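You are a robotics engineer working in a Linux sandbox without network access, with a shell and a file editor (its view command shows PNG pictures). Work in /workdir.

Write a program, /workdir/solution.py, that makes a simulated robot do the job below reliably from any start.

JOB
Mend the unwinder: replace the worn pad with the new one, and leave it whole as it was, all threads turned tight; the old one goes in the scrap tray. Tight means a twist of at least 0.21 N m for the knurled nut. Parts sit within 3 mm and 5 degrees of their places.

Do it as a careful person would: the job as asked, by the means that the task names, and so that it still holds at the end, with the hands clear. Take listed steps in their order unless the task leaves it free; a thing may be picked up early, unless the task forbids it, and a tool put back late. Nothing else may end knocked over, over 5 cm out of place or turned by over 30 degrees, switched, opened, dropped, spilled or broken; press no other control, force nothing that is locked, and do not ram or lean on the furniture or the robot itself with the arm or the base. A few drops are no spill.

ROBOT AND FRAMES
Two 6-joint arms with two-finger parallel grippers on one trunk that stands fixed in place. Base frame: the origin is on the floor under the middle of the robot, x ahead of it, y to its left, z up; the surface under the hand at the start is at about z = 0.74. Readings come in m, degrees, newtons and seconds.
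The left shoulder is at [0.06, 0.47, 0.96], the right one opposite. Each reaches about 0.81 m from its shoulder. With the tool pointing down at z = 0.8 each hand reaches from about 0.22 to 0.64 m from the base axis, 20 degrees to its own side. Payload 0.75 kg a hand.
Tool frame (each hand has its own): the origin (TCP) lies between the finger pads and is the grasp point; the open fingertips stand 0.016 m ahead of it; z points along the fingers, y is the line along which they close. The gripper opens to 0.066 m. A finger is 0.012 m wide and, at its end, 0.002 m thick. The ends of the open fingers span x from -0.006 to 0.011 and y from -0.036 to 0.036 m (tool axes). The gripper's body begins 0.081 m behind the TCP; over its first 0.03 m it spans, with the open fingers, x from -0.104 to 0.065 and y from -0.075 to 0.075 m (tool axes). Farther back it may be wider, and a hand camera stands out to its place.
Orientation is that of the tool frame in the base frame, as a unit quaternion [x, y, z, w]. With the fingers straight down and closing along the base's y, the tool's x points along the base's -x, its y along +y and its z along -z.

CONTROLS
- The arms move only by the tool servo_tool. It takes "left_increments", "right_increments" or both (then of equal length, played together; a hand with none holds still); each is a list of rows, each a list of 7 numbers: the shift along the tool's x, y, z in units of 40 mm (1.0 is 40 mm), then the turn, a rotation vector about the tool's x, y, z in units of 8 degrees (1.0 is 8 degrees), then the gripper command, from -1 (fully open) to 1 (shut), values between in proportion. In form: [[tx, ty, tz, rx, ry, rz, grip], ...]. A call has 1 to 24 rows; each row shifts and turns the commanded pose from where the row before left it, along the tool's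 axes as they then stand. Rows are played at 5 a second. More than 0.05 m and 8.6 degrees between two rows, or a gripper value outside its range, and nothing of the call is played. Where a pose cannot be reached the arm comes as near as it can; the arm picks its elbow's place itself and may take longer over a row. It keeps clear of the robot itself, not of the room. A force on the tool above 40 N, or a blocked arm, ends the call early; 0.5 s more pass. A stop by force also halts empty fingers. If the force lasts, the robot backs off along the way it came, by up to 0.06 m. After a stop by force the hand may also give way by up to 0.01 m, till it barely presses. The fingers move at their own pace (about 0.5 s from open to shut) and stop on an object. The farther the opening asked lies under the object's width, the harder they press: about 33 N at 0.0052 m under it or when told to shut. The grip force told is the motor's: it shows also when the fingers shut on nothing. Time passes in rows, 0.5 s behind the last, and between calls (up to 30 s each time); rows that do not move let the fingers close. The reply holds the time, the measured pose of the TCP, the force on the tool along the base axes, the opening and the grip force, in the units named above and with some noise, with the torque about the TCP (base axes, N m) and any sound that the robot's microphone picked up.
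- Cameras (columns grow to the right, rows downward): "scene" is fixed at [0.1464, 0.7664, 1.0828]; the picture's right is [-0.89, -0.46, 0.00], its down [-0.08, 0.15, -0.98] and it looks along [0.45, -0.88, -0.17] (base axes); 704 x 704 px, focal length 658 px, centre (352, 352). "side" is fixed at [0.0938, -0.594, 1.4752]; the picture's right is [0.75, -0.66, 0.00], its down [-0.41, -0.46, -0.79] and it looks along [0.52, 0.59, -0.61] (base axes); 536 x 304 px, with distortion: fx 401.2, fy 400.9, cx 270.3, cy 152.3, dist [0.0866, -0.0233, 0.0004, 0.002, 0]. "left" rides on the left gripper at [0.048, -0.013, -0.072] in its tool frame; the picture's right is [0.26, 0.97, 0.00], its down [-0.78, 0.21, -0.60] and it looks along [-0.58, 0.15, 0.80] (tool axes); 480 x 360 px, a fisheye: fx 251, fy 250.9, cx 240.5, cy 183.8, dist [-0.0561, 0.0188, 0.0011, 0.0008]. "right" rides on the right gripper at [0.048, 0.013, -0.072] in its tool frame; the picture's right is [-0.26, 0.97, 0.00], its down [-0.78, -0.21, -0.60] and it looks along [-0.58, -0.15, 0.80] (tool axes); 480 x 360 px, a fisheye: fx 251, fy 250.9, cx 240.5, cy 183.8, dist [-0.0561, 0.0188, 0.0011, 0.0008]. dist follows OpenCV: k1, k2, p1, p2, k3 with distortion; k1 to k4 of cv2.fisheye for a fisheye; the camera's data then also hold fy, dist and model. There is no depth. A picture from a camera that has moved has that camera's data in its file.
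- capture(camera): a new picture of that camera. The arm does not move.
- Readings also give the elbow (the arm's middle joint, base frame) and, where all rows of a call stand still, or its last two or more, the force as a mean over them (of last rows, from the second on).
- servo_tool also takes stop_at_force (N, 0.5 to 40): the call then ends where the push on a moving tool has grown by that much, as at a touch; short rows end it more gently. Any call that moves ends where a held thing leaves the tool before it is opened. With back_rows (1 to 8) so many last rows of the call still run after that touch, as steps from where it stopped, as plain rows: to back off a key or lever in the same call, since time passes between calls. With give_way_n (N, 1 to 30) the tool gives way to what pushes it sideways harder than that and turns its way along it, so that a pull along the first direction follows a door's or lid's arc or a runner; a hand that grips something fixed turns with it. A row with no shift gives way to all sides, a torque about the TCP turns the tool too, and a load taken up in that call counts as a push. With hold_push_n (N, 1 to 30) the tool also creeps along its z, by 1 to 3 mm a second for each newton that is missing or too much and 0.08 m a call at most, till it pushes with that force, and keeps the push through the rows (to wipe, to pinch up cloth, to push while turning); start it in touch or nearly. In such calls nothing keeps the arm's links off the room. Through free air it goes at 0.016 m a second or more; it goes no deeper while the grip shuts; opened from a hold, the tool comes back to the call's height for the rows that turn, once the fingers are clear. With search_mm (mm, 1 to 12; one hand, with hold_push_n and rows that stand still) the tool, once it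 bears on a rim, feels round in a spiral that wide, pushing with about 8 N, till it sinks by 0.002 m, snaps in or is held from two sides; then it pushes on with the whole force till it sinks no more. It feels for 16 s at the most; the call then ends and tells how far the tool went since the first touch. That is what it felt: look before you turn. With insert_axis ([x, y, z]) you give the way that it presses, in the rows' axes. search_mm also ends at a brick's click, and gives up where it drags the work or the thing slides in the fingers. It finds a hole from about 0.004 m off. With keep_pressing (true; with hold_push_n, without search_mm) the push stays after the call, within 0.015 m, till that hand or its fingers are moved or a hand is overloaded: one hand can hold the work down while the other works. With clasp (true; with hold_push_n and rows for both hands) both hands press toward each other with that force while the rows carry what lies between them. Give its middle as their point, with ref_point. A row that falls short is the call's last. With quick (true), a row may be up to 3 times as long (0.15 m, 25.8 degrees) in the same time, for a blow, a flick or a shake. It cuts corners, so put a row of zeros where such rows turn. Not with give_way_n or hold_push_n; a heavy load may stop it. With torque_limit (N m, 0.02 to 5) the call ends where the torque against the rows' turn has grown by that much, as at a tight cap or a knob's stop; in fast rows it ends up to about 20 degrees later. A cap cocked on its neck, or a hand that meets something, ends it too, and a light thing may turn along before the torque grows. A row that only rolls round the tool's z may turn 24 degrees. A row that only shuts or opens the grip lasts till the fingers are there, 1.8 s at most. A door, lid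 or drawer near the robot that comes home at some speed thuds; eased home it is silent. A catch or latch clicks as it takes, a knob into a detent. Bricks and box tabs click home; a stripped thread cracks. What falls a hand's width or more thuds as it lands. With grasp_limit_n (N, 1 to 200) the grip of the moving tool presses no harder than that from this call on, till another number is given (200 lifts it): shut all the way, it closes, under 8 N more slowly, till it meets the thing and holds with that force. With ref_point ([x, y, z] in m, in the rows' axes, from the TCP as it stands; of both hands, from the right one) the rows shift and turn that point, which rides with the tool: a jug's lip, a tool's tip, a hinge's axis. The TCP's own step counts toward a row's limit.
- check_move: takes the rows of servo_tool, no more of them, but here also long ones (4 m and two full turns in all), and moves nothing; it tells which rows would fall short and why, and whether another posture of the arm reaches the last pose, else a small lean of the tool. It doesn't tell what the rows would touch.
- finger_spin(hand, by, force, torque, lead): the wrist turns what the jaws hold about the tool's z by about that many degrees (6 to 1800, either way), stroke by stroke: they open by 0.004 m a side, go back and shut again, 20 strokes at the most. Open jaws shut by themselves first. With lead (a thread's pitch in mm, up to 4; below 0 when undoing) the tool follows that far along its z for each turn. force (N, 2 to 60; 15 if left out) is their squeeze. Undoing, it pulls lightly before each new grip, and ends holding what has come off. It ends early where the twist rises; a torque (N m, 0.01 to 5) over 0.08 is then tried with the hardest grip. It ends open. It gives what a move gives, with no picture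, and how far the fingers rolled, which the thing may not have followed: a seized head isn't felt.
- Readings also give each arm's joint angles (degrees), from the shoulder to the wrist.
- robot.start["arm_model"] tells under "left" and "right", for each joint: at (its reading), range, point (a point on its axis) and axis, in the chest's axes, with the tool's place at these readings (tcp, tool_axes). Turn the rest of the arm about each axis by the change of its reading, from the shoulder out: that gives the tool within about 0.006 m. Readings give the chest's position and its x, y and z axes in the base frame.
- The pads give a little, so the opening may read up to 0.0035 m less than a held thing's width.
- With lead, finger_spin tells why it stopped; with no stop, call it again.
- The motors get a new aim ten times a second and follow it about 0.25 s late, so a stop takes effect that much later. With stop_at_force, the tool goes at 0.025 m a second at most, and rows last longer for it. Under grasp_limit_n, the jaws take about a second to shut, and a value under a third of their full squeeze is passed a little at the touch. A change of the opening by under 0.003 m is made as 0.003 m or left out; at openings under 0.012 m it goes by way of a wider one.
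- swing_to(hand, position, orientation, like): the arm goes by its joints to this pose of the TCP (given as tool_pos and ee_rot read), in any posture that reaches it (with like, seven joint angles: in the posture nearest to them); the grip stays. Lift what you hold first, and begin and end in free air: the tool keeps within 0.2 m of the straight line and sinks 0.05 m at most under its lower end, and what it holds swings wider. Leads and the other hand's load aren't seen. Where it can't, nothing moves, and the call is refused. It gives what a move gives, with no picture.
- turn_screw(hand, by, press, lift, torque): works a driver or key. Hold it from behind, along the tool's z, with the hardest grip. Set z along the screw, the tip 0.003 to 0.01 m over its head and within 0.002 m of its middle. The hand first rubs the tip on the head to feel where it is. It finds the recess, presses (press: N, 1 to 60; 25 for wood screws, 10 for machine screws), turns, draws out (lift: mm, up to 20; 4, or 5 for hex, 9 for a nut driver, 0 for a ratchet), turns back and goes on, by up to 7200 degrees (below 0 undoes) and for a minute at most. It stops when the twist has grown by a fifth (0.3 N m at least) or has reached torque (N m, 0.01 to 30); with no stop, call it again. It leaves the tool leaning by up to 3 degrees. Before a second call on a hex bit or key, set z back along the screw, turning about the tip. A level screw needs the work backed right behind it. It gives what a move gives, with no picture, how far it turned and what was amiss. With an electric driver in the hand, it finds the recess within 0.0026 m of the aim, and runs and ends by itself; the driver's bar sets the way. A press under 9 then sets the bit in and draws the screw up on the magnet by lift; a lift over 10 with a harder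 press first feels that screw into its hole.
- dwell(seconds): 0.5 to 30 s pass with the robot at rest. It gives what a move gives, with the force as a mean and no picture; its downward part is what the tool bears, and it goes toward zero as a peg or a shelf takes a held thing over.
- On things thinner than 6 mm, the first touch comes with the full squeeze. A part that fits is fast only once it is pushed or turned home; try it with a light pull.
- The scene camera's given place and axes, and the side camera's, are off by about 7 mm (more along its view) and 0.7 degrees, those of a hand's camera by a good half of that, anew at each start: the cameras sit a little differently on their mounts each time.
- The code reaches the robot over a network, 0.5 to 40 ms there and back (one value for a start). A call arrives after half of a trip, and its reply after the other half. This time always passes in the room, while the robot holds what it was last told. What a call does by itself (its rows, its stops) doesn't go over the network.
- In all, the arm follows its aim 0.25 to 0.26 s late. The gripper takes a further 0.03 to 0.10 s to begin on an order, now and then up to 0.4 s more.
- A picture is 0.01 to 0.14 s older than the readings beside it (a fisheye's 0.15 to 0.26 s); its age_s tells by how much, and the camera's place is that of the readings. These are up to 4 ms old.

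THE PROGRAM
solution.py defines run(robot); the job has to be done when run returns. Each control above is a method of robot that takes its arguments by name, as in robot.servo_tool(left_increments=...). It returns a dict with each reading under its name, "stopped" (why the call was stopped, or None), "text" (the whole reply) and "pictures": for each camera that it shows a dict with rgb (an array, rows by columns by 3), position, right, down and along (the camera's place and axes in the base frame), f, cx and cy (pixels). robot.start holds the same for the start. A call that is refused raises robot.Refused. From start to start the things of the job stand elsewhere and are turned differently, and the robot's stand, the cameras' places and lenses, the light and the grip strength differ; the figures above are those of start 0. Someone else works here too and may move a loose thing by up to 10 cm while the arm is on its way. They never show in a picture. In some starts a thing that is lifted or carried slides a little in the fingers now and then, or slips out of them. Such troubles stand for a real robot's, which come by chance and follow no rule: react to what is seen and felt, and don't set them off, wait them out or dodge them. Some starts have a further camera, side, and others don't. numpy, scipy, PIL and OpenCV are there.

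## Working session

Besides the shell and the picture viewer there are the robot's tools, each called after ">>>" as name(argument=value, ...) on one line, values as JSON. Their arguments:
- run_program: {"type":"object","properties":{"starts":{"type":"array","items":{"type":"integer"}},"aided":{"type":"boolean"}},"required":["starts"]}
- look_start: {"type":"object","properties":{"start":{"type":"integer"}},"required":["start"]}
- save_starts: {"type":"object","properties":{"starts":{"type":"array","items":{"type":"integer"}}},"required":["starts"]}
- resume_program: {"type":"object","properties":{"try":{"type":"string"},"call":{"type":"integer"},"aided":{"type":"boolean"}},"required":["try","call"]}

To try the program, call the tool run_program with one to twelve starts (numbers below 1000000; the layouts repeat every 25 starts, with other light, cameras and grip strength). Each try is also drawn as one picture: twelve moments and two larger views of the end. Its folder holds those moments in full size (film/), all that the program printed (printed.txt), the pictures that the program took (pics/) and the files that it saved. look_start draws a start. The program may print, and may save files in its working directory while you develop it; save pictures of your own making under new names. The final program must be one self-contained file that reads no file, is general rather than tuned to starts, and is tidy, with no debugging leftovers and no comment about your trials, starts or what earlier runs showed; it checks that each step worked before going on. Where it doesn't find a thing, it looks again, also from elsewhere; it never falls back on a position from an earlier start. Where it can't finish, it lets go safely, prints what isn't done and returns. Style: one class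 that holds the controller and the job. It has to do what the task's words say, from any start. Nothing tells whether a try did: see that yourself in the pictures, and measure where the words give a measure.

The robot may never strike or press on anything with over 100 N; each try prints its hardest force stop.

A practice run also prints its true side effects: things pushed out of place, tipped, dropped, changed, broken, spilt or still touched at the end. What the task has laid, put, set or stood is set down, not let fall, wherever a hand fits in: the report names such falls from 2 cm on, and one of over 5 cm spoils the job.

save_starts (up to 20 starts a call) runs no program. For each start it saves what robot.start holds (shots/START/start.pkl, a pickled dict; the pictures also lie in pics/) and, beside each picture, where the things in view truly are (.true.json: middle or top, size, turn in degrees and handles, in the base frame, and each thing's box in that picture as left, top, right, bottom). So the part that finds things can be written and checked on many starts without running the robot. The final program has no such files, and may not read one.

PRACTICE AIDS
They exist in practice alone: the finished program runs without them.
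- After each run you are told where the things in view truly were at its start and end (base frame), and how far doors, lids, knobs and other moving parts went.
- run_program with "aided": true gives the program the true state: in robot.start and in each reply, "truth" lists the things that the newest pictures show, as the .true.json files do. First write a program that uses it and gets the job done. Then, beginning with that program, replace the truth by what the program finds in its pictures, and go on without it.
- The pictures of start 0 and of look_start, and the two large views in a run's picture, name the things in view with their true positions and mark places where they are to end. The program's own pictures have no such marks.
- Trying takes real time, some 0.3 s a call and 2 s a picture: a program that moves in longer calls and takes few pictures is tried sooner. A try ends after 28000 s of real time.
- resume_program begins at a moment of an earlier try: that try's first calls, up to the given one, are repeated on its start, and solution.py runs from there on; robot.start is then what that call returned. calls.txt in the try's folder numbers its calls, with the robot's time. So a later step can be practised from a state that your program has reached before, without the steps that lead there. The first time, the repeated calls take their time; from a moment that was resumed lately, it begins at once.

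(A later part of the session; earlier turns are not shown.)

```bash
cd /workdir && cat src/g_job.py
```

```text
    def survey(self):
        """Find the unwinder, calibrate both arms on it, and find the new pad and the tray."""
        pictures = self.robot.start["pictures"]
        views = [make_view(picture) for picture in pictures.values()]
        for arm in self.arms:
            if not self.find_mount(arm, pictures[arm.hand]):
                self.rest(arm)
                self.find_mount(arm, self.call("capture", camera=arm.hand)["pictures"][arm.hand])
        self.find_unwinder(views)
        self.worker = self.nearest(self.unwinder[0])
        for arm in (self.other(self.worker), self.worker):
            self.rest(self.other(arm))
            for distance, side, height, lean in VIEWPOINTS:
                self.view_from(arm, self.unwinder[0], distance, side * DEG, height, lean * DEG)
                views.insert(0, self.look(arm))
                self.sight_unwinder(arm, views[0])
        if len(self.worker.sightings) < 3:
            raise Unfinished("the hand's camera does not make out the unwinder")
        self.spindle = self.unwinder[0]
        self.lying["new pad"] = self.spindle * [1, 1, 0] + BENCH * UP
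        self.search("new pad", *views)
        self.find_tray(self.spindle, *views)
        for view in views:
            self.note_bare_bench(view)

    def find_unwinder(self, views):
        best = max(map(spot_unwinder, views), key=lambda found: found[0])
        for arm in self.arms:
            for heading in (0, -40, 40):
                if best[0] < 0.3:
                    self.rest(self.other(arm))
                    self.glide(arm, np.array([0.33, 0.3 * arm.shoulder[1], 1.05]), hand_axes(heading * DEG, 0))
                    best = spot_unwinder(self.look(arm))
        if best[0] < 0.3:
            raise Unfinished("the unwinder was not found")
        self.unwinder = best[1:]

    def note_bare_bench(self, view):
        pixels = project(view, self.bench)
        plain = colour(view, "grey") * (1 - view.blind) * (abs(view.light - 1) < 0.35)
        self.bare |= (sample(plain, pixels) > 0.7) & (unit(view.p - self.bench)[..., 2] > 0.4)

    def spot(self, view, name, span, rise=0.0006):
        """Look for a part on the bench, within this span of where it was last seen."""
        fit = spot_part(view, name, np.r_[self.lying[name][:2], BENCH], span, self.screens(name), rise)
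        if fit:
            self.lying[name] = fit.p
        return bool(fit)

    def tour(self, near):
        """Pictures of the bench round a place, from ever farther off and with either hand."""
        first = self.nearest(near)
        for arm in (first, self.other(first)):
            self.rest(self.other(arm))
            for offset in [0 * UP] + [0.16 * level(angle * DEG) for angle in range(0, 360, 60)]:
                target = near + offset
                if target[0] > 0.2:
                    self.view_from(arm, target, 0.04, 0, 0.93, 0)
                    yield self.look(arm)

    def search(self, name, *views):
        """Look for a part in these pictures and then in new ones, till two of them show it at the same place."""
        near, places = np.r_[self.lying[name][:2], BENCH], []
        for view in chain(views, self.tour(near)):
            fit = spot_part(view, name, near, 0.3, self.screens(name), 0.003)
            if fit and any(apart(fit.p, place) < 0.015 for place in places):
                self.lying[name] = np.r_[fit.p[:2], BENCH]
                return
            places += [fit.p] if fit else []
        raise Unfinished(f"the {name} was not found")

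    def confirm(self, arm, name, rise=0.0006):
        """See where a part lies that the hand has just let go of."""
        view = self.look(arm)
        if not self.spot(view, name, 0.03, rise):
            self.search(name, view)

    def find_tray(self, near, *views):
        self.tray = next(filter(None, (spot_tray(view, near, 0.5) for view in chain(views, self.tour(near)))), None)
        if not self.tray:
            raise Unfinished("the scrap tray was not found")

    def sight_spindle(self):
        """Measure the spindle's place anew, from just over it."""
        view = self.look(self.worker)
        fit = fit_outline(view, unwinder_outline(self.stack), *self.unwinder, 0.003, 0.3 * DEG)
        if fit.count > 50 and fit.share > 0.7:
            self.spindle = fit.p
        return view

    # ------------------------------------------------------------ finding room

    def behind(self, p):
        """How far a place lies behind the unwinder, where the leaflet stands."""
        return (p - self.unwinder[0]) @ level(bearing(self.unwinder[0]))

    def blocks(self, besides):
        """What stands on the bench besides this part, as upright cylinders: x, y, radius, height."""
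        own = [(x, y, 0.014, BASE_Z) for x in np.linspace(-0.05, 0.115, 12) for y in np.linspace(-0.039, 0.039, 6)]
        own += [(x, y, ROLLER_RADIUS, ROLLER_TOP) for x, y in ROLLERS] + [(0, 0, 0.02, 0.032), (0, 0, 0.005, SPINDLE_TOP)]
        p, R = self.unwinder
        blocks = [(*(p + R @ [x, y, 0])[:2], radius, height) for x, y, radius, height in own]
        feet = {name: self.seat(name) for name in self.stack} | self.lying
        blocks += [(*foot[:2], radius, foot[2] - BENCH + top)
                   for name, foot in feet.items() if name != besides for radius, _, top in PARTS[name].body]
        if self.tray:
            blocks.append((*self.tray.p[:2], 1.4 * TRAY_HALF, TRAY_TOP))
        return np.array(blocks)

    def screens(self, besides):
        """The same things as cylinders that hide what lies behind them."""
        return [(x, y, radius, BENCH, BENCH + top) for x, y, radius, top in self.blocks(besides) if radius < TRAY_HALF]

    def free_spot(self, arm, name, shared):
        """A bare place on the bench for a part. Those that both hands reach are kept for passing parts on."""
        blocks = np.vstack([self.blocks(name)] + [(*spot[:2], 0.03, 0.02) for spot in self.spoilt_spots])
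        reach, other = (np.linalg.norm((self.bench - a.shoulder)[..., :2], axis=2) for a in (arm, self.other(arm)))
        room = np.linalg.norm(self.bench[..., None, :2] - blocks[:, :2], axis=3) - blocks[:, 2] - blocks[:, 3] / 2
        bare = 0.01 * cv2.distanceTransform(self.bare.astype(np.uint8), cv2.DIST_L2, 3)
        radius = PARTS[name].body[0][0]
        faults = [20 * (radius + 0.02 - room.min(2)), radius + 0.04 - room.min(2), 3 * (radius + 0.03 - bare),
                  10 * (reach - 0.55), 2 * (0.39 - reach), 10 * (0.29 - self.bench[..., 0]), 10 * self.behind(self.bench),
                  10 * (other - 0.57) if shared else 0.3 * (0.64 - other)]
        cost = np.maximum(faults, 0).sum(0) + 0.02 * np.linalg.norm(self.bench - self.spindle, axis=2)
        return self.bench.reshape(-1, 3)[cost.argmin()]

    def plan_grasp(self, arm, name, foot):
        """The heading and lean that let a hand take a part from the bench most easily."""
        blocks, straight, options = self.blocks(name), bearing(foot - arm.shoulder), []
        for offset in range(-90, 91, 15):
            for lean in (12, 4, 22):
                grasp = straight + offset * DEG, lean * DEG
                p, R = grasp_pose(name, foot, *grasp)
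                gap = min(clearance(p + height * UP, R, jaw_width(name), blocks) for height in (0, 0.015))
                options.append((abs(offset) + 2 * abs(lean - 12) + 2e4 * max(0, 0.004 - gap)
                                + 4e3 * max(0, 0.014 - gap), grasp))
        for _, grasp in sorted(options):
            p, R = grasp_pose(name, foot, *grasp)
            path = [arm.q]
            for pose in (p + 0.13 * UP, hand_axes(straight, 0)), (p + 0.13 * UP, R), (p - 0.004 * UP, R):
                path.append(inverse(arm, *pose, path[-1]))
            q = path[-1]
            if q[2] > LEAST_ELBOW + 5 * DEG and q[4] > 13 * DEG and abs(q[3]) < 45 * DEG and self.allows(arm, path):
                return grasp
        return None

    # ------------------------------------------------------------ taking and leaving parts

    def seat(self, name):
        """Where the foot of a part comes to rest on the spindle; the nut rests on the thread."""
        return self.spindle + (THREAD_TOP if name == "nut" else PARTS[name].seat) * UP

    def close_on(self, arm, name, foot, heading, lean):
        """Lower the open hand round a part and grip it; tells whether the fingers hold it."""
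        p, R = grasp_pose(name, foot, heading, lean)
        over = p + (PARTS[name].body[-1][2] - PARTS[name].tips + 0.005) * UP
        self.settle(arm, over, R, 0.001, 0.01)
        if self.feel(arm, p + 0.001 * UP, R) or arm.p[2] < p[2] + 0.003:
            self.settle(arm, p, R, 0.0008)
            self.set_jaws(arm, 0, PARTS[name].force)
            if -0.005 < arm.opening - PARTS[name].width < 0.002:
                place, axes = relative((arm.p, arm.R), (foot, np.eye(3)))
                arm.load = Record(name=name, lean=lean, pose=(place * [1, 0, 1], axes))
                return True
        self.let_go(arm, name)
        return False

    def let_go(self, arm, name):
        arm.load = None
        self.set_jaws(arm, jaw_width(name))
        self.glide(arm, arm.p + 0.035 * UP, step=0.008)

    def pull_off(self, name):
        """Take the topmost part off the spindle."""
        arm, grasp = self.worker, (bearing(self.spindle - self.worker.shoulder), 12 * DEG)
        p, R = grasp_pose(name, self.seat(name), *grasp)
        self.rest(self.other(arm))
        self.set_jaws(arm, jaw_width(name))
        self.travel(arm, p, R)
        self.settle(arm, np.r_[p[:2], max(LOOK_HEIGHT, p[2] + 0.025)], R, 0.002)
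        self.sight_spindle()
        if self.close_on(arm, name, self.seat(name), *grasp):
            self.stack.remove(name)
            if name != "nut" or self.comes_off(arm):
                self.rise(arm)
            else:
                self.let_go(arm, name)
                self.stack.append(name)
                self.screw_on(strokes=1)
                self.unscrew(THREAD_TOP - THREAD_PITCH)

    def comes_off(self, arm):
        """Try with a light pull whether the part in the hand is free."""
        start = arm.p
        self.feel(arm, start + 0.012 * UP, arm.R, 1.5 * TOUCH)
        return arm.p[2] > start[2] + 0.004

    def pick_up(self, arm, name):
        """Take a part from the bench if it still lies where it was last seen, with the other hand if need be."""
        foot = self.lying[name]
        grasp = self.plan_grasp(arm, name, foot)
        if not grasp:
            arm = self.other(arm)
            grasp = self.plan_grasp(arm, name, foot)
        if not grasp:
            raise Unfinished(f"the {name} is out of reach")
        p, R = grasp_pose(name, foot, *grasp)
        self.set_jaws(arm, jaw_width(name))
        self.travel(arm, p, R)
        view = self.look(arm)
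        if not self.spot(view, name, 0.02):
            return self.search(name, view)
        if apart(self.lying[name], foot) > 0.008:
            return None
        self.glide(arm, grasp_pose(name, self.lying[name], *grasp)[0] + 0.045 * UP, R, 0.015)
        if self.spot(self.look(arm), name, 0.008) and self.close_on(arm, name, self.lying[name], *grasp):
            del self.lying[name]
            self.rise(arm)

    def check_load(self, arm):
        """Measure how a part sits in the fingers, where it may have slid; tells whether it is still well held."""
        load, view = arm.load, self.look(arm, at_load=True)
        p, R = compose((arm.p, arm.R), load.pose)
        fits = [fit_part(view, load.name, p - slide * UP, R, 0.002, 1.5 * DEG) for slide in (0, 0.004, 0.008)]
        fit = max(filter(None, fits), key=lambda fit: fit.count - 1e3 * (p - fit.p)[2], default=None)
        if not fit:
            return False
        load.pose = relative((arm.p, arm.R), (fit.p, fit.R))
        return np.linalg.norm(fit.p - p) < 0.005 and fit.R[:, 2] @ R[:, 2] > np.cos(3 * DEG)

    def holding(self, arm, foot):
        """The hand's pose that holds its part upright with the foot at this place."""
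        R = hand_axes(bearing(foot - arm.shoulder), arm.load.lean)
        R = rot(np.cross(R @ arm.load.pose[1][:, 2], UP)) @ R
        return foot - R @ arm.load.pose[0], R

    def set_down(self, arm, p, R):
        """Lower a part till it bears, at about this pose of the hand, and let go of it there."""
        self.glide(arm, p + 0.045 * UP, R, 0.015)
        self.settle(arm, p + 0.03 * UP, R, 0.002, 0.008)
        self.feel(arm, p - 0.012 * UP, R)
        if arm.p[2] > p[2] + 0.004:
            self.feel(arm, p - 0.012 * UP, R)
        if arm.p[2] > p[2] + 0.009:
            self.rise(arm)
            return False
        self.let_go(arm, arm.load.name)
        return True

    def park(self, arm, shared=False):
        name = arm.load.name
        spot = self.free_spot(arm, name, shared)
        self.travel(arm, *self.holding(arm, spot))
        self.check_load(arm)
        if not self.set_down(arm, *self.holding(arm, spot)):
            self.spoilt_spots.append(spot)
            return False
        self.lying[name] = spot
        self.confirm(arm, name)
        return True

    def find_entry(self, arm, p, R):
        """Line a part up over what it slides on, at this pose, and lower it; tells whether it went on."""
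        self.settle(arm, p + 0.003 * UP, R, 0.0006, 0.008)
        q = arm.q.copy()
        for _ in range(4):
            q[1] += 0.003 / apart(arm.p, arm.shoulder)
            self.press(arm, q)
            if arm.p[2] < p[2] - 0.0025:
                return True
        self.ease_off(arm)
        return False

    def slip_on(self, arm):
        """Put the part in the hand on the spindle and take it down to its seat."""
        name = arm.load.name
        hub = self.seat("plate") + PARTS["plate"].body[1][2] * UP
        entry = hub if name == "reel" else self.spindle + SPINDLE_TOP * UP
        self.travel(arm, *self.holding(arm, entry))
        for nudge in NUDGES:
            self.settle(arm, *self.holding(arm, self.spindle + (SPINDLE_TOP + 0.008) * UP), 0.0015, 0.008)
            if not self.check_load(arm):
                break
            if self.find_entry(arm, *self.holding(arm, entry + nudge)):
                p, R = self.holding(arm, self.seat(name))
                for _ in range(8):
                    self.feel(arm, np.r_[arm.p[:2], p[2] - 0.007], R, 1.4 * TOUCH)
                    if arm.p[2] < p[2] + 0.004:
                        self.ease_off(arm)
                        self.let_go(arm, name)
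                        self.stack.append(name)
                        return self.is_seated(name)
                break
        self.rise(arm)
        self.park(arm)
        return False

    def height_on_spindle(self, name, near):
        """The height of a part's foot over the bench, if a picture shows it level on the spindle near that height."""
        view, top = self.look(self.worker), PARTS[name].body[0][2]
        fit = fit_part(view, name, self.spindle + near * UP, np.eye(3), 0.004, 1.5 * DEG, SPINDLE_TOP - near)
        if not fit or fit.R[2, 2] < np.cos(4 * DEG):
            return None
        ray = fit.p + top * UP - view.p
        p = view.p + ray * ((self.spindle - view.p)[:2] @ ray[:2]) / (ray[:2] @ ray[:2]) - top * UP
        return p[2] - self.spindle[2] if np.linalg.norm(p - fit.p) < 0.009 else None

    def is_seated(self, name):
        seat = self.seat(name)[2] - self.spindle[2]
        return abs((self.height_on_spindle(name, seat) or 0) - seat) < 0.004

    def in_tray(self, arm):
        """The hand's pose for leaving its part in the tray. At full stretch the hand leans, and the part with it."""
        foot = np.r_[self.tray.p[:2], BENCH + TRAY_FLOOR]
        p, R = self.holding(arm, foot)
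        for _ in range(4):
            R = true_forward(arm, inverse(arm, p, R, arm.q))[1]
            tilt = np.hypot(*(R @ arm.load.pose[1])[:2, 2])
            p = foot + PARTS[arm.load.name].body[0][0] * tilt * UP - R @ arm.load.pose[0]
        return p, R

    def scrap(self, arm):
        """Lay the part in the hand in the tray, if that still stands where it was last seen."""
        name, near = arm.load.name, self.tray.p
        self.rest(self.other(arm))
        self.travel(arm, *self.in_tray(arm))
        self.check_load(arm)
        self.find_tray(near, self.look(arm))
        if apart(self.tray.p, near) > 0.03:
            return False
        self.rest(self.other(arm))
        self.travel(arm, *self.in_tray(arm))
        if not self.set_down(arm, *self.in_tray(arm)):
            return False
        self.lying[name] = self.tray.p
        self.confirm(arm, name, 0.003)
        return abs((self.lying[name] - self.tray.p) @ self.tray.R)[:2].max() < TRAY_HALF - 0.015

    def move(self, name, arm, put):
        """Bring a part to where `put` leaves it, by way of the other hand if this one does not reach it."""
        for _ in range(12):
            taker = next((hand for hand in self.arms if hand.load), None)
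            try:
                if taker is arm and put(arm):
                    return
                if taker and taker is not arm:
                    self.park(taker, shared=True)
                elif not taker and name in self.stack:
                    self.pull_off(name)
                elif not taker:
                    self.pick_up(arm, name)
            except Lost:
                self.recover(name)
                if put == self.slip_on and name in self.stack:
                    return
        raise Unfinished(f"the {name} could not be brought to its place")

    def recover(self, name):
        """Find a part again that has slipped out of the fingers."""
        arm = next(hand for hand in self.arms if hand.load)
        self.lying[name] = np.r_[arm.p[:2], BENCH]
        self.let_go(arm, name)
        self.rise(arm)
        if apart(arm.p, self.spindle) < 0.03 and self.is_seated(name):
            del self.lying[name]
            self.stack.append(name)
        else:
            self.search(name, self.look(arm))

    # ------------------------------------------------------------ the nut

    def come_over_nut(self):
        arm = self.worker
        R = hand_axes(bearing(self.spindle - arm.shoulder), 0)
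        p = self.spindle + (SPINDLE_TOP + 0.012) * UP - R @ NUT_PINCH
        self.rest(self.other(arm))
        self.set_jaws(arm, NUT_JAWS)
        self.travel(arm, p, R)
        self.settle(arm, p, R, 0.002)
        self.sight_spindle()

    def grip_nut(self, height, turn, force):
        """Roll the open hand to that turn, measure the nut's height near this one and grip it; gives that height."""
        arm = self.worker
        R = hand_axes(bearing(self.spindle - arm.shoulder) + turn, 0)
        self.set_jaws(arm, NUT_JAWS)
        if apart(arm.p, self.spindle) > 0.007:
            self.leave_nut()
            self.come_over_nut()
        self.roll(arm, arm.spin * (inverse(arm, arm.p, R, np.r_[arm.q[:5], arm.spin * turn])[5] - arm.q[5]))
        measured = self.height_on_spindle("nut", height)
        height = np.clip(measured or height, PARTS["nut"].seat, THREAD_TOP)
        self.settle(arm, self.spindle + (height + 0.005) * UP - R @ NUT_PINCH, R, 0.0008, 0.008)
        self.set_jaws(arm, 0, force)
        return height

    def unscrew(self, height=PARTS["nut"].seat):
        """Turn the nut up, stroke by stroke, till a whole stroke has begun at the thread's end."""
        self.come_over_nut()
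        for stroke_number in range(12):
            height = self.grip_nut(height, -STROKE / 2, 200)
            self.roll(self.worker, STROKE)
            if stroke_number > 1 and height > THREAD_TOP - THREAD_PITCH / 2:
                break
            height += THREAD_PITCH * STROKE / (2 * np.pi)
        self.leave_nut()

    def screw_on(self, height=THREAD_TOP, strokes=12):
        """Run the nut down with a light grip, till it meets the cheek."""
        arm = self.worker
        self.come_over_nut()
        for stroke_number in range(strokes):
            height = self.grip_nut(height, STROKE / 2, 15 if stroke_number else 200)
            self.press(arm, inverse(arm, arm.p - 0.002 * UP, arm.R, arm.q))
            if not self.roll(arm, -STROKE, torque_limit=0.15) and height < PARTS["nut"].seat + 1.5 * THREAD_PITCH:
                break
            self.ease_off(arm)
            height -= THREAD_PITCH * STROKE / (2 * np.pi)
        else:
            self.leave_nut()

    def tighten(self):
        """Turn the nut on in small steps, till it has steadily taken well over the twist that is asked for."""
        arm, seat, twist = self.worker, PARTS["nut"].seat, 0.0
        step = [np.r_[np.zeros(5), 3 * DEG]] + [np.zeros(6)] * 3
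        for aim in TWIST_AIMS:
            if twist < aim:
                height, readings = self.grip_nut(seat, 40 * DEG, 200), []
                while len(readings) < 20 and twist < aim:
                    self.play(arm, step)
                    readings.append(self.state[arm.hand + "_ft_torque"][2])
                    twist = max(twist, sum(readings[-3:]) / 3)
                if twist < aim / 3:
                    self.leave_nut()
                    self.screw_on(height)
        self.leave_nut()
        if twist < TWIST_AIMS[-1] or (self.height_on_spindle("nut", seat) or seat) > seat + 0.003:
            raise Unfinished("the nut did not draw tight")

    def leave_nut(self):
        self.let_go(self.worker, "nut")
        self.roll(self.worker, -self.worker.spin * self.worker.q[5])

    # ------------------------------------------------------------ the job

    def discard_pad(self):
        reached = apart(self.tray.p, self.worker.shoulder) < 0.6
        self.move("worn pad", self.worker if reached else self.nearest(self.tray.p), self.scrap)

    def withdraw(self):
        """Set down whatever is still held, and take the hands away."""
        for arm in self.arms:
            with suppress(Unfinished, Lost, self.robot.Refused):
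                for _ in range(3):
                    if arm.load:
                        self.park(arm)
        for arm in self.arms:
            arm.load = None
        for arm in self.arms:
            self.set_jaws(arm, max(arm.opening, NUT_JAWS))
            self.rest(arm)

    def mend(self):
        steps = [("find the things", self.survey), ("undo the nut", self.unscrew)]
        steps += [(f"take off the {name}", lambda name=name: self.move(name, self.worker, self.park))
                  for name in ("nut", "cheek", "reel", "plate")]
        steps += [("scrap the worn pad", self.discard_pad)]
        steps += [(f"fit the {name}", lambda name=name: self.move(name, self.worker, self.slip_on))
                  for name in ("new pad", "plate", "reel", "cheek", "nut")]
        steps += [("screw the nut on", self.screw_on), ("tighten the nut", self.tighten)]
        try:
            while steps:
                steps[0][1]()
                del steps[0]
            print("The unwinder is mended.")
        except (Unfinished, self.robot.Refused) as reason:
            print(f"Stopped: {reason}. Not done: {', '.join(label for label, _ in steps)}.")
        self.withdraw()


def run(robot):
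    Mender(robot).mend()
```

```bash
cd /workdir && cat src/b_geom.py src/c_vision.py
```

```text
# ---------------------------------------------------------------- geometry

def rot(vector):
    return cv2.Rodrigues(np.asarray(vector, float))[0]


def rotvec(matrix):
    return Rotation.from_matrix(matrix).as_rotvec()


def unit(v):
    return v / (np.linalg.norm(v, axis=-1, keepdims=True) + 1e-12)


def level(angle):
    return np.array([np.cos(angle), np.sin(angle), 0.0])


def bearing(v):
    return np.arctan2(v[1], v[0])


def apart(a, b):
    """Distance of two places, seen from above."""
    return np.hypot(a[0] - b[0], a[1] - b[1])


def hand_axes(heading, lean):
    """Fingers down, the camera looking along the heading, the fingertips leaning that way."""
    return rot(heading * UP) @ rot([0, -lean, 0]) @ np.diag([-1.0, 1.0, -1.0])


def circle(radius, height, count, centre=(0, 0)):
    """Points of a level circle and their outward directions."""
    angle = np.arange(count) * 2 * np.pi / count
    outward = np.c_[np.cos(angle), np.sin(angle), 0 * angle]
    return outward * radius + [centre[0], centre[1], height], outward


def hidden(points, eye, cylinders):
    """Which points lie behind one of the upright cylinders (x, y, radius, foot, top)."""
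    mask = np.zeros(len(points), bool)
    for x, y, radius, foot, top in cylinders:
        for z in np.linspace(foot, top, 2 + int((top - foot) / 0.004)):
            crossing = points + (eye - points) * ((z - points[:, 2]) / (eye[2] - points[:, 2]))[:, None]
            mask |= (z > points[:, 2] + 1e-4) & (np.hypot(crossing[:, 0] - x, crossing[:, 1] - y) < radius)
    return mask


def finger_points(opening, side):
    return (FINGER_HULL + [0, opening / 2, 0]) * [1, side, 1]


def jaw_width(name):
    return min(OPEN, PARTS[name].width + 0.026)


def grasp_pose(name, foot, heading, lean):
    """The hand's pose for taking an upright part whose foot is at this place."""
    R = hand_axes(heading, lean)
    return foot + (PARTS[name].tips + 0.003 * np.cos(lean) + 0.005 * np.sin(lean)) * UP - R @ PINCH, R


def clearance(p, R, opening, blocks):
    """How far a hand stays from upright cylinders (x, y, radius, height)."""
    fingers = np.vstack([finger_points(opening, side) for side in (-1, 1)])
    points = p + np.vstack([(fingers + fingers[:, None]).reshape(-1, 3) / 2, HAND_BODY]) @ R.T
    beside = np.linalg.norm(points[:, None, :2] - blocks[:, :2], axis=2) - blocks[:, 2]
    return np.maximum(beside, points[:, 2:] - BENCH - blocks[:, 3]).min()


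def make_arm(start, hand):
    model, chest = start["arm_model"][hand], np.array(start["chest position"])
    pivots = np.array(model["point"])[JOINTS] + chest
    return Record(hand=hand, axes=unit(np.array(model["axis"])[JOINTS]), pivots=pivots, shoulder=pivots[1],
                  home=DEG * np.array(model["at"])[JOINTS], tcp=np.array(model["tcp"]) + chest,
                  tool=Rotation.from_matrix(np.transpose(model["tool_axes"])).as_matrix(),
                  spin=-np.sign(np.dot(model["axis"][6], model["tool_axes"][2])),
                  offsets=np.zeros(6), lead=np.zeros(6), grip=-1.0, sightings=[], load=None)


def forward(arm, q):
    """Place, axes and Jacobian of the TCP at the joint angles q."""
    turn, shift, axes, pivots = np.eye(3), np.zeros(3), [], []
    for axis, pivot, angle in zip(arm.axes, arm.pivots, q - arm.home):
        axes.append(turn @ axis)
        pivots.append(turn @ pivot + shift)
        turn = turn @ rot(axis * angle)
        shift = pivots[-1] - turn @ pivot
    p, axes = turn @ arm.tcp + shift, np.array(axes)
    return p, turn @ arm.tool, np.vstack([np.cross(axes, p - np.array(pivots)).T, axes.T])


def true_forward(arm, q):
    """The same for where the links truly stand when the motors read q."""
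    return forward(arm, q + arm.offsets + SAG * forward(arm, q)[2][2])


def inverse(arm, p, R, q):
    """The motor angles near q for a pose. Where the elbow would get too straight, the hand leans."""
    weight = np.array([1, 1, 1, 0.02, 0.02, 0.02])
    for _ in range(60):
        here, axes, jacobian = true_forward(arm, q)
        error, jacobian = weight * np.r_[p - here, rotvec(R @ axes.T)], jacobian * weight[:, None]
        if q[2] <= LEAST_ELBOW and (np.linalg.pinv(jacobian) @ error)[2] < 0:
            jacobian[:, 2] = 0
        step = np.linalg.solve(jacobian.T @ jacobian + 1e-8 * np.eye(6), jacobian.T @ error)
        q = q + step * min(1.0, 0.2 / (abs(step).max() + 1e-12))
        q[2] = max(q[2], LEAST_ELBOW)
        if abs(step).max() < 2e-5:
            break
    return q


def increments(arm, steps):
    """Steps (shift, turn) in the tool's axes as the rows that the robot takes."""
    return {arm.hand + "_increments": [np.r_[step[:3] / 0.04, step[3:] / (8 * DEG), arm.grip].tolist() for step in steps]}


def read_pose(state, hand):
    return np.array(state[hand + "_tool_pos"]), Rotation.from_quat(state[hand + "_ee_rot"]).as_matrix()


def read_motors(state, arm):
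    """The joint readings, sharpened with the more finely read pose of the tool."""
    q = DEG * np.array(state[arm.hand + "_joint angles"])[JOINTS]
    (p, R), (here, axes, jacobian) = read_pose(state, arm.hand), forward(arm, q)
    weighted = jacobian.T * [100, 100, 100, 1, 1, 1]
    return q + np.linalg.solve(weighted @ jacobian + np.eye(6), weighted @ np.r_[p - here, rotvec(R @ axes.T)])


def compose(outer, inner):
    return outer[0] + outer[1] @ inner[0], outer[1] @ inner[1]


def relative(frame, pose):
    """A pose as seen from a frame."""
    return (pose[0] - frame[0]) @ frame[1], frame[1].T @ pose[1]


# ---------------------------------------------------------------- pictures

def make_view(picture):
    """A picture with its lens and pose, balanced so that the grey bench is 1 in each channel."""
    rgb = picture["rgb"].astype(np.float32)
    top = rgb.max(2)
    grey = (top - rgb.min(2) < 0.25 * top) & (rgb.mean(2) > 70) & (top < 250)
    image = rgb / (np.median(rgb[grey], axis=0) if grey.any() else np.float32(128))
    smooth = cv2.GaussianBlur(image, (0, 0), 0.8) + 0.01
    red, blue = smooth[..., 0] / smooth.sum(2) - 1 / 3, smooth[..., 2] / smooth.sum(2) - 1 / 3
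    axes = np.array([picture["right"], picture["down"], picture["along"]]).T
    rows, columns = np.indices(top.shape)
    unlit = np.hypot(columns - picture["cx"], rows - picture["cy"]) > 1.02 * picture["f"]
    return Record(image=image, hue=np.degrees(np.arctan2(blue, red)), saturation=np.hypot(red, blue),
                  light=smooth.mean(2), maps={}, blind=unlit.astype(np.float32),
                  glare=cv2.GaussianBlur((top > 245).astype(np.float32), (0, 0), 0.8),
                  p=np.array(picture["position"], float), R=Rotation.from_matrix(axes).as_matrix(),
                  focal=np.array([picture["f"], picture.get("fy", picture["f"])]),
                  centre=np.array([picture["cx"], picture["cy"]]),
                  dist=np.array(picture.get("dist", [0] * 4)), fisheye=picture.get("model") == "fisheye")


def colour(view, name):
    """How much each pixel looks like that material, from 0 to 1."""
    if name not in view.maps:
        neutral = np.clip((0.09 - view.saturation) / 0.03, 0, 1)
        if name == "dark":
            score = np.clip((0.5 - view.light) / 0.15, 0, 1) * neutral
        elif name == "grey":
            score = neutral
        else:
            hue, tolerance, saturation = COLOURS[name]
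            score = (np.clip(1.5 - abs(view.hue - hue) / (tolerance * (1 + 3 * view.glare)), 0, 1)
                     * np.clip(2 * view.saturation / (saturation * (1 - 0.7 * view.glare)) - 1, 0, 1)
                     * np.clip(view.light / 0.06 - 1, 0, 1))
        view.maps[name] = score.astype(np.float32)
    return view.maps[name]


def lens_gain(view, x):
    k = view.dist if view.fisheye else np.r_[view.dist[:2], 0, 0]
    return 1 + x ** 2 * (k[0] + x ** 2 * (k[1] + x ** 2 * (k[2] + x ** 2 * k[3])))


def project(view, points):
    local = (np.asarray(points) - view.p) @ view.R
    angle = np.arctan2(np.hypot(local[..., 0], local[..., 1]), local[..., 2])
    x = np.minimum(angle, 1.5) if view.fisheye else np.tan(np.minimum(angle, 1.0))
    return unit(local[..., :2]) * (x * lens_gain(view, x))[..., None] * view.focal + view.centre


def rays(view, pixels):
    xy = (np.asarray(pixels, float) - view.centre) / view.focal
    x = radius = np.linalg.norm(xy, axis=-1, keepdims=True)
    for _ in range(8):
        x = radius / lens_gain(view, x)
    angle = x if view.fisheye else np.arctan(x)
    return np.concatenate([unit(xy) * np.sin(angle), np.cos(angle)], axis=-1) @ view.R.T


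def at_height(view, pixels, z):
    """The points at height z that these pixels show (far away for rays that never get there)."""
    ray = rays(view, pixels)
    return view.p + ray * (z - view.p[2]) / np.minimum(ray[..., 2:], -1e-3)


def sample(image, pixels, outside=0.0):
    flat = np.asarray(pixels, np.float32).reshape(-1, np.shape(pixels)[-2], 2)
    values = cv2.remap(image, flat, None, cv2.INTER_LINEAR, borderValue=outside)
    return values.reshape(np.shape(pixels)[:-1] + image.shape[2:])


def blobs(mask, least_area):
    """The pixels of each connected patch, the largest first."""
    count, labels, stats, _ = cv2.connectedComponentsWithStats(mask.astype(np.uint8))
    order = sorted(range(1, count), key=lambda k: -stats[k, 4])
    return [np.argwhere(labels == k)[:, ::-1] for k in order[:12] if stats[k, 4] >= least_area]


def stroke(points, outward, inside, keep=slice(None), along=None):
    """A piece of an outline, and the material that lies inside of it (None for any edge)."""
    along = np.cross(UP, outward) if along is None else along
    outward, along = (np.broadcast_to(np.asarray(v, float), points.shape) for v in (outward, along))
    return points[keep], outward[keep], along[keep], np.full(len(points), inside, object)[keep]


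def trace(view, outline, p, R):
    """The part of an outline that should show: its points, pixels, normals and materials."""
    points, outward, along, inside = (np.concatenate(c) for c in zip(*outline((view.p - p) @ R)))
    pixels = project(view, p + points @ R.T)
    tangent = unit(project(view, p + (points + 1e-4 * along) @ R.T) - pixels)
    normals = np.c_[tangent[:, 1], -tangent[:, 0]]
    normals *= np.sign(((project(view, p + (points + 1e-4 * outward) @ R.T) - pixels) * normals).sum(1))[:, None]
    shows = sample(view.blind, pixels, 1.0) < 0.5
    return points[shows], pixels[shows], normals[shows], inside[shows]


def find_edges(view, pixels, normals, inside, reach):
    """For each point, how far along its normal the best fitting edge lies, and if there is one."""
    steps = np.arange(-reach - 3, reach + 3.01, 0.5)
    line = pixels[:, None] + steps[:, None] * normals[:, None]
    beside = (normals[:, ::-1] * [-1, 1])[:, None]
    profile = sum(sample(view.image, line + k * beside) for k in (-1, 0, 1)) / 3
    slope = 2 * np.linalg.norm(gaussian_filter1d(profile, 1.6, axis=1, order=1), axis=2)
    peak = (slope >= np.roll(slope, 1, 1)) & (slope > np.roll(slope, -1, 1))
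    score = peak * np.minimum(slope / 0.08, 1) * (1 + np.minimum(slope, 0.3))
    for name in set(inside) - {None}:
        rows = inside == name
        match = sample(colour(view, name), line[rows])
        score[rows] *= np.roll(match, 5, 1) * (1 - (0 if name == "grey" else 0.8) * np.roll(match, -6, 1))
    score *= np.exp(-0.5 * (steps / reach) ** 2) * (abs(steps) <= reach) * (sample(view.blind, line, 1.0) < 0.5)
    rows, best = np.arange(len(pixels)), score.argmax(1).clip(1, len(steps) - 2)
    before, top, after = (slope[rows, best + k] for k in (-1, 0, 1))
    fraction = np.clip(0.5 * (before - after) / np.minimum(before - 2 * top + after, -1e-9), -1, 1)
    return steps[best] + 0.5 * fraction, score[rows, best] > 0.15


def fit_outline(view, outline, p, R, shift, turn, reaches=(9, 6, 4, 2.5, 2)):
    """Refine a pose, known to within `shift` and `turn`, till the outline lies on the picture's edges.

    A seventh unknown is how far blur has moved all edges outward.  The result tells how many
    points, and what share of the outline, found their edge.
    """
    prior, moved = np.diag(1 / np.r_[np.ones(3) * shift, np.ones(3) * turn, 0.2] ** 2), np.zeros(7)
    fit = Record(p=p, R=R, count=0, share=0.0, information=np.zeros((6, 6)))
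    for reach in reaches:
        points, pixels, normals, inside = trace(view, outline, fit.p, fit.R)
        if len(points) < 8:
            break
        offset, found = find_edges(view, pixels, normals, inside, reach)
        edges = pixels + offset[:, None] * normals

        def misses(x):
            return ((project(view, p + x[:3] + points @ (rot(x[3:6]) @ R).T) - edges) * normals).sum(1) + x[6]

        scale = max(0.5, reach / 4)
        for _ in range(4):
            miss = misses(moved)
            jacobian = np.array([misses(moved + d) - miss for d in np.eye(7) * 1e-5]).T / 1e-5
            weighted = jacobian.T * found / (scale ** 2 + miss ** 2) / 2
            normal = weighted @ jacobian
            moved -= np.linalg.solve(normal + prior, weighted @ miss + prior @ moved)
        good = found & (abs(misses(moved)) < 1.0)
        fit = Record(p=p + moved[:3], R=rot(moved[3:6]) @ R, count=good.sum(), share=good.mean(),
                     information=normal[:6, :6] - np.outer(normal[6, :6], normal[6, :6]) / (normal + prior)[6, 6])
    return fit


def slide_outline(view, outline, p, R, span):
    """Shift a pose across the line of sight, by up to `span` pixels, to where its colours fit best."""
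    _, pixels, normals, inside = trace(view, outline, p, R)
    steps = np.arange(-span, span + 1, 2)
    shifts = np.stack(np.meshgrid(steps, steps), -1).reshape(-1, 1, 2)
    score = np.zeros(len(shifts))
    for name in set(inside) - {None, "grey"}:
        at, gap, match = pixels[inside == name] + shifts, 4 * normals[inside == name], colour(view, name)
        score += (sample(match, at - gap) * (1 - sample(match, at + gap))).sum(1)
    score *= 1 - 0.1 * (shifts ** 2).sum((1, 2)) / span ** 2
    if not score.any():
        return p
    return view.p + rays(view, project(view, p) + shifts[score.argmax(), 0]) * np.linalg.norm(p - view.p)


def finger_outline(opening):
    strokes = []
    for side in (-1, 1):
        for start, end, count, outward in FINGER_EDGES:
            points = (np.linspace(start, end, count) + [0, opening / 2, 0]) * [1, side, 1]
            strokes.append(stroke(points, outward, "dark", along=unit(points[-1] - points[0])))
    return lambda eye: strokes


def blind_to(view, points, margin=3):
    """Leave out of a picture whatever lies within the hull of these points."""
    hull = cv2.convexHull(np.round(project(view, points)).astype(np.int32))
    cv2.fillConvexPoly(view.blind, hull, 1.0)
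    cv2.polylines(view.blind, [hull], True, 1.0, 2 * margin)


def whitener(information, R, shift, turn):
    """The matrix that weighs a fitted pose's error in its own axes R, given this much further noise."""
    axes = np.kron(np.eye(2), R)
    covariance = axes.T @ np.linalg.inv(information + np.eye(6)) @ axes
    return np.linalg.inv(np.linalg.cholesky(covariance + np.diag([shift ** 2] * 3 + [turn ** 2] * 3)))


def from_above(view, centre, span, z, pitch):
    """A square grid at height z, the pixels that show it, and where these can be trusted."""
    steps = np.arange(-span, span, pitch)
    grid = np.stack([*np.meshgrid(centre[0] + steps, centre[1] + steps), np.full((len(steps),) * 2, z)], -1)
    pixels = project(view, grid)
    seen = (sample(view.blind, pixels, 1.0) < 0.1) & (unit(view.p - grid)[..., 2] > 0.3)
    return grid, pixels, cv2.erode(seen.astype(np.uint8), np.ones((5, 5))) > 0


def peaks(score, least, count):
    """The indices of the highest local maxima."""
    score = score.astype(np.float32)
    found = np.argwhere((score >= cv2.dilate(score, np.ones((9, 9)))) & (score > least))
    return sorted(map(tuple, found), key=lambda index: -score[index])[:count]
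```

```bash
cd /workdir && cat src/e_outline.py; cat dev/harness.py dev/full.py; cat tmp/S.sh tmp/L.sh tmp/ed.py; ls runs | tail -15; nproc
```

```text
def box_strokes(xs, ys, height, inside, eye, screens=()):
    """The outline of a box that stands on the bench."""
    corners = np.array([(xs[0], ys[0], 0), (xs[1], ys[0], 0), (xs[1], ys[1], 0), (xs[0], ys[1], 0)])
    strokes = []
    for start, end in zip(corners, np.roll(corners, -1, 0)):
        points = np.linspace(start, end, int(apart(start, end) / 0.004))[1:-1]
        outward = unit(np.cross(end - start, UP))
        points[:, 2] = 0 if (eye - start) @ outward > 0 else height
        strokes.append(stroke(points, outward, inside, ~hidden(points, eye, screens)))
    return strokes


def cylinders(name, foot=0.0):
    return [(0, 0, radius + 0.002, foot + low, foot + high) for radius, low, high in PARTS[name].body]


def part_strokes(name, eye, foot=0.0, screens=()):
    """The rim of a part against what lies behind it, and the rim of its hole."""
    part = PARTS[name]
    radius, low, high = part.body[0]
    points, outward = circle(radius, foot + high, 72)
    if name != "nut":
        points[((eye - points) * outward).sum(1) > 0, 2] = foot + low
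    hole, away = circle(part.hole, foot + part.body[-1][2], 24)
    return [stroke(points, outward, None if part.colour == "grey" else part.colour,
                   ~hidden(points, eye, cylinders(name, foot)[1:] + list(screens))),
            stroke(hole, away, None, ~hidden(hole, eye, screens))]


def part_outline(name, spindle=0.0):
    """The outline of a part, with so much of the spindle standing over its foot."""
    screens = [(0, 0, 0.0055, 0, spindle)] if spindle else []
    return lambda eye: part_strokes(name, eye, 0.0, screens)


def unwinder_outline(stack, untouched=False):
    """The outline of the unwinder with these parts on its spindle; while untouched, also that of nut and cheek."""
    spindle = (0, 0, 0.0055, 0.032, SPINDLE_TOP)
    screens = [(0, 0, 0.021, BASE_Z + 0.001, 0.032), spindle]
    screens += [(x, y, ROLLER_RADIUS + 0.001, BASE_Z + 0.001, ROLLER_TOP - 0.004) for x, y in ROLLERS]
    screens += [c for name in stack for c in cylinders(name, PARTS[name].seat)]

    def outline(eye):
        strokes = box_strokes(BASE_X, (-BASE_Y, BASE_Y), BASE_Z, "teal", eye, screens)
        label = np.linspace((LABEL_X[0], LABEL_Y, BASE_Z), (LABEL_X[1], LABEL_Y, BASE_Z), 16)[1:-1]
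        strokes.append(stroke(label, np.array([0, -1, 0]), "teal", ~hidden(label, eye, screens)))
        for centre in ROLLERS:
            points, outward = circle(ROLLER_RADIUS, ROLLER_TOP, 16, centre)
            far = ((eye - points) * outward).sum(1) < 0
            strokes.append(stroke(points, outward, "grey", far & ~hidden(points, eye, screens)))
        if untouched:
            strokes += part_strokes("nut", eye, PARTS["nut"].seat, [spindle])[:1]
            strokes += part_strokes("cheek", eye, PARTS["cheek"].seat, cylinders("nut", PARTS["nut"].seat))[:1]
        return strokes
    return outline


def tray_outline(eye):
    return box_strokes((-TRAY_HALF, TRAY_HALF), (-TRAY_HALF, TRAY_HALF), TRAY_TOP, "red", eye)


def looks_like(view, name, p, R):
    """Whether the face of a part at this pose has the right material."""
    part = PARTS[name]
    radius, _, top = part.body[0]
    pixels = project(view, p + np.vstack([circle(share * radius, top, 36)[0] for share in (0.7, 0.85)]) @ R.T)
    pixels = pixels[sample(view.blind, pixels, 1.0) < 0.5]
    if len(pixels) < 10:
        return False
    light = sample(view.light, pixels)
    grain = np.median(abs(np.diff(light))) / light.mean()
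    surface = {"new pad": grain > 0.04, "reel": grain < 0.04, "nut": np.median(light) > 0.2,
               "worn pad": np.median(light) < 0.7}
    return sample(colour(view, part.colour), pixels).mean() > 0.4 and surface.get(name, True)


def fit_part(view, name, p, R, rise=0.001, turn=0.5 * DEG, spindle=0.0):
    """The fitted pose of a part that is expected near this one, or None."""
    fit = fit_outline(view, part_outline(name, spindle), p, R, [0.004, 0.004, rise], turn, (6, 4, 3, 2, 2))
    least = 0.68 if PARTS[name].colour in ("grey", "brass") else 0.58
    return fit if fit.count >= 28 and fit.share > least and looks_like(view, name, fit.p, fit.R) else None


def spot_part(view, name, near, span, screens=(), rise=0.0006):
    """Search for an upright part at the height of `near` and not behind the screens, by the ring that its rim makes."""
    radius, _, top = PARTS[name].body[0]
    pitch = 0.0012
    grid, pixels, seen = from_above(view, near, span + radius, near[2] + top, pitch)
    plan = sample(view.image, pixels)
    if PARTS[name].colour == "cork":
        plan = cv2.morphologyEx(sample(colour(view, "cork"), pixels), cv2.MORPH_CLOSE, np.ones((5, 5))) / 2
    down, across = np.gradient(np.atleast_3d(cv2.GaussianBlur(plan, (0, 0), 0.8)), axis=(0, 1))
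    field = seen * ((across + 1j * down) ** 2).sum(2) / ((across ** 2 + down ** 2).sum(2) + 0.025 ** 2)
    steps = pitch * np.arange(-int(radius / pitch) - 3, int(radius / pitch) + 4)
    offsets = steps + 1j * steps[:, None]
    ring = np.exp(-0.5 * ((abs(offsets) - radius) / pitch) ** 2 - 2j * np.angle(offsets))
    score = fftconvolve(field, ring / abs(ring).sum(), "same").real
    centres = np.array([grid[index] for index in peaks(score, 0.15, 12)] + [near + top * UP])
    fits = (fit_part(view, name, centre - top * UP, np.eye(3), rise) for centre in centres[~hidden(centres, view.p, screens)])
    return next(filter(None, fits), None)


def spot_tray(view, near, span):
    """Search for the red tray; gives its fitted pose, or None."""
    pitch = 0.003
    grid, pixels, seen = from_above(view, near, span + TRAY_HALF, BENCH + TRAY_TOP / 2, pitch)
    red, steps = seen * sample(colour(view, "red"), pixels), pitch * np.arange(-35, 36)
    best = (0.3, None, None)
    for yaw in np.arange(0, 90, 5) * DEG:
        offsets = (steps + 1j * steps[:, None]) * np.exp(-1j * yaw)
        out = np.maximum(abs(offsets.real), abs(offsets.imag)) - TRAY_HALF
        inside, around = out < 0, (out > 0.003) & (out < 0.02)
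        score = fftconvolve(red, inside / inside.sum() - around / around.sum(), "same")
        if score.max() > best[0]:
            best = (score.max(), grid.reshape(-1, 3)[score.argmax()] - TRAY_TOP / 2 * UP, rot(yaw * UP))
    fit = best[1] is not None and fit_outline(view, tray_outline, *best[1:], [0.006, 0.006, 0.002], [DEG, DEG, 3 * DEG], (14, 9, 6, 4, 3))
    return fit if fit and fit.count >= 40 and fit.share > 0.5 else None


def spot_unwinder(view):
    """Search a whole picture for the assembled unwinder; gives its score, place and axes."""
    cheek, nut = PARTS["cheek"], PARTS["nut"]
    stack = [c for name in ("plate", "reel", "cheek", "nut") for c in cylinders(name, PARTS[name].seat)]
    deck = np.array([(x, y, BASE_Z) for x in np.linspace(-0.052, 0.117, 14) for y in np.linspace(-0.028, 0.042, 5)])
    around = np.array([(x, y, 0.004) for x in np.linspace(-0.078, 0.143, 12) for y in (-0.068, 0.068)]
                      + [(x, y, 0.004) for x in (-0.078, 0.143) for y in np.linspace(-0.05, 0.05, 5)])
    best = (0.0, None, None)
    for blob in blobs(colour(view, "blue") > 0.5, 60):
        rim = at_height(view, cv2.convexHull(blob.astype(np.int32))[:, 0], BENCH + cheek.seat + 0.003)
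        across = rim[:, :2] @ unit(np.cross(UP, rim.mean(0) - view.p))[:2]
        if not 0.06 < np.ptp(across) < 0.11:
            continue
        middle = (blob.min(0) + blob.max(0)) / 2
        p = at_height(view, middle, BENCH + cheek.seat + 0.003) * [1, 1, 0] + BENCH * UP
        if not (0.15 < p[0] < 0.85 and abs(p[1]) < 0.75):
            continue
        near_nut = circle(0.009, nut.seat + 0.013, 16)[0]
        brass = sample(colour(view, "brass"), project(view, p + near_nut)).mean()
        for yaw in np.arange(0, 360, 4) * DEG:
            R = rot(yaw * UP)
            shows = ~hidden(deck, (view.p - p) @ R, stack)
            teal = colour(view, "teal")
            score = (sample(teal, project(view, p + deck[shows] @ R.T)).mean()
                     - sample(teal, project(view, p + around @ R.T)).mean()) * (0.5 + 0.5 * min(1.0, 2 * brass))
            if score > best[0]:
                best = (score, p, R)
    return best

# ======================================================== development harness
import pickle, time, base64, sys
np.set_printoptions(precision=2, suppress=True, linewidth=220)
LOG = open("log.txt", "w")
DEV = Record(n=0, view=None, k=0, m=None)
def log(*a): print(DEV.n, *a, file=LOG, flush=True)
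_fit_outline = fit_outline
def fit_outline(view, outline, p, R, *a, **k):
    fit = _fit_outline(view, outline, p, R, *a, **k)
    if not hasattr(view, "canvas"):
        view.canvas = cv2.resize(np.clip(view.image[..., ::-1] * 150 * (1 - 0.3 * view.blind[..., None]), 0, 255).astype(np.uint8), None, fx=2, fy=2, interpolation=cv2.INTER_CUBIC)
        view.name = "v%03d_%d.jpg" % (DEV.n, DEV.k); DEV.k += 1
    _, px, nr, ins = trace(view, outline, fit.p, fit.R)
    if len(px):
        off, found = find_edges(view, px, nr, ins, 2)
        for u, o, f in zip(px, off, found):
            cv2.circle(view.canvas, tuple(np.round((u + .5) * 2 - .5).astype(int)), 1, (0, 255, 0) if f and abs(o) < 1 else (0, 0, 255), -1)
    cv2.imwrite(view.name, view.canvas)
    log("  fit", view.name, sys._getframe(1).f_code.co_name, "n", fit.count, "share %.2f" % fit.share, "p", fit.p * 1e3, "moved", (fit.p - p) * 1e3, rotvec(fit.R @ R.T) / DEG)
    return fit
class Dev(Mender):
    def __init__(self, robot):
        super().__init__(robot); self.views = []; DEV.m = self
        if RESUME:
            self.__dict__.update(pickle.loads(base64.b64decode(RESUME))); DEV.n = self.n; self.take_readings()
    def checkpoint(self, name):
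        d = {k: v for k, v in self.__dict__.items() if k not in ("robot", "state", "views")}; d["n"] = DEV.n
        d["state"] = {k: v for k, v in self.state.items() if k != "pictures"}
        pickle.dump(d, open("cp%03d.pkl" % DEV.n, "wb")); log("CHECKPOINT", name)
    def call(self, control, **k):
        DEV.n += 1; DEV.k = 0
        try: r = super().call(control, **k)
        except Lost:
            log("LOST", self.state["stopped"], "|", " / ".join(l for l in self.state["text"].split("\n") if "joint" not in l and "chest" not in l)); raise
        if control not in ("servo_tool", "capture", "dwell") or r["stopped"] or "sound" in r["text"] or "hear" in r["text"]:
            log(control, {a: b for a, b in k.items() if "incr" not in a}, "stopped", r["stopped"], "|", " / ".join(l for l in r["text"].split("\n") if not l.startswith(("left_", "right_", "chest"))))
        return r
    def show(self, arm, tag=""):
        s, h = self.state, arm.hand
        log(tag, h, "p", arm.p * 1e3, "z", arm.R[:, 2] / DEG, "q", arm.q / DEG, "F", s[h + "_force"], "T", s[h + "_ft_torque"], "op", s[h + "_opening"], s[h + "_grip_force"])
    def glide(self, arm, p, R=None, *a, **k):
        R0 = arm.R if R is None else R; q0 = arm.q; goal = inverse(arm, p, R0, arm.q)
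        r = super().glide(arm, p, R, *a, **k)
        log("glide", arm.hand[0], p * 1e3, "err", (arm.p - p) * 1e3, rotvec(arm.R @ R0.T) / DEG, "dq", (goal - q0) / DEG, "qerr", (arm.q - goal) / DEG, "F", self.state[arm.hand + "_force"])
        return r
    def settle(self, arm, p, R, *a, **k):
        n = DEV.n; r = super().settle(arm, p, R, *a, **k)
        log("settle", r, "calls", DEV.n - n, "err", (arm.p - p) * 1e3, rotvec(arm.R @ R.T) / DEG); return r
    def press(self, arm, q):
        before = arm.p; super().press(arm, q); g = true_forward(arm, q)[0]
        log("  press", "p", arm.p * 1e3, "moved", (arm.p - before) * 1e3, "lag", (arm.p - g) * 1e3, "F", self.state[arm.hand + "_force"])
    def feel(self, arm, p, R, *a):
        r = super().feel(arm, p, R, *a); log("feel", r, "to", p * 1e3, "short", (arm.p - p) * 1e3); return r
    def play(self, arm, steps, **k):
        r = super().play(arm, steps, **k)
        if len(steps) == 4 and not np.any(steps[1]): log("twist", "%.1f" % (arm.q[5] / DEG), self.state[arm.hand + "_ft_torque"][2])
        return r
    def set_jaws(self, arm, *a, **k):
        super().set_jaws(arm, *a, **k); self.show(arm, "jaws")
    def look(self, arm, **k):
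        v = super().look(arm, **k); self.note_view(arm, v); return v
    def note_view(self, arm, v):
        self.views.append(dict(n=DEV.n, hand=arm.hand, p=v.p, R=v.R, tool=(arm.p, arm.R), opening=arm.opening, unwinder=self.unwinder, truth=self.state.get("truth"), stack=list(self.stack), lying=dict(self.lying)))
        pickle.dump(self.views, open("views.pkl", "wb"))
        if self.state.get("truth"): log("  truth", "; ".join("%s %s t%s y%s" % (t["name"], t.get("centre", t.get("top")), t.get("tilt"), t.get("yaw")) for t in self.state["truth"] if t["name"] not in ("leaflet", "scrap tray")))
    def calibrate(self):
        t = time.process_time(); r = None; super().calibrate()
        log("  calib", "unw", self.unwinder[0] * 1e3, "%.1f" % (bearing(self.unwinder[1][:, 0]) / DEG), *[(a.offsets / DEG, a.mount[0] * 1e3) for a in self.arms], "cost %.1f" % (r ** 2).sum() if r is not None else "", "t %.1f" % (time.process_time() - t))
        return r
def _traced(name):
    f = getattr(Mender, name)
    def g(self, *a, **k):
        log(">>", name, *[getattr(x, "hand", getattr(x, "__name__", x * 1e3 if isinstance(x, np.ndarray) and x.ndim == 1 else x if isinstance(x, (str, float, bool)) else "")) for x in a], "t=%.0f" % self.state["clock"])
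        r = f(self, *a, **k); log("<<", name, r * 1e3 if isinstance(r, np.ndarray) else r)
        return r
    setattr(Dev, name, g)
for _n in "survey search find_tray scrap move recover pull_off pick_up park slip_on check_load close_on is_seated plan_grasp free_spot find_entry height_on_spindle set_down grip_nut unscrew screw_on tighten".split():
    if hasattr(Mender, _n): _traced(_n)
def run(robot):
    m=Dev(robot); m.mend(); log("END t=%.0f" % m.state["clock"])
#!/bin/bash
# irregularities of runs
for r in "$@"; do echo -n "== $r: "; awk '/>> move/{name=$4 ($5=="pad"?" pad":"")} $1>33 && (/>> (search|recover|unscrew|screw_on 0|right)|LOST|stopped|<< (find_entry|check_load|close_on|is_seated|set_down|scrap|slip_on) False|settle False|spindle None|END/ && !/torque_limit/){$1=$1; print "[" name "] " substr($0,1,70)}' $r/log.txt | sed 's/>> //; s/<< //' | tr '\n' ';'; echo -n " twist:"; grep -E "twist|>> grip_nut|>> tighten" $r/log.txt | awk '/>> tighten/{f=1} f&&/grip_nut/{printf " G "} f&&/twist/{printf "%d ", $4*100+0.5}'; echo; done
#!/bin/bash
# usage: L.sh run from to
awk -v a=$2 -v b=$3 '$1>=a && $1<=b' runs/$1/log.txt | grep -v truth | sed 's/ dq .* F \[/ F [/; s/np.float64//g; s/  */ /g' | grep -v "share 0.[0-2]" | cut -c1-${W:-150}
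def sub(f,a,b):
    f='/workdir/src/'+{'a':'a_head','b':'b_geom','c':'c_vision','d':'d_parts','e':'e_outline','f':'f_robot','g':'g_job'}[f]+'.py'
    s=open(f).read(); assert s.count(a)==1,(f,a,s.count(a)); open(f,'w').write(s.replace(a,b))
023_start8
024_start22
024_start8
025_start43
025_start44
025_start45
025_start47
025_start48
025_start49
025_start51
025_start52
025_start53
025_start54
025_start56
025_start59
2
```

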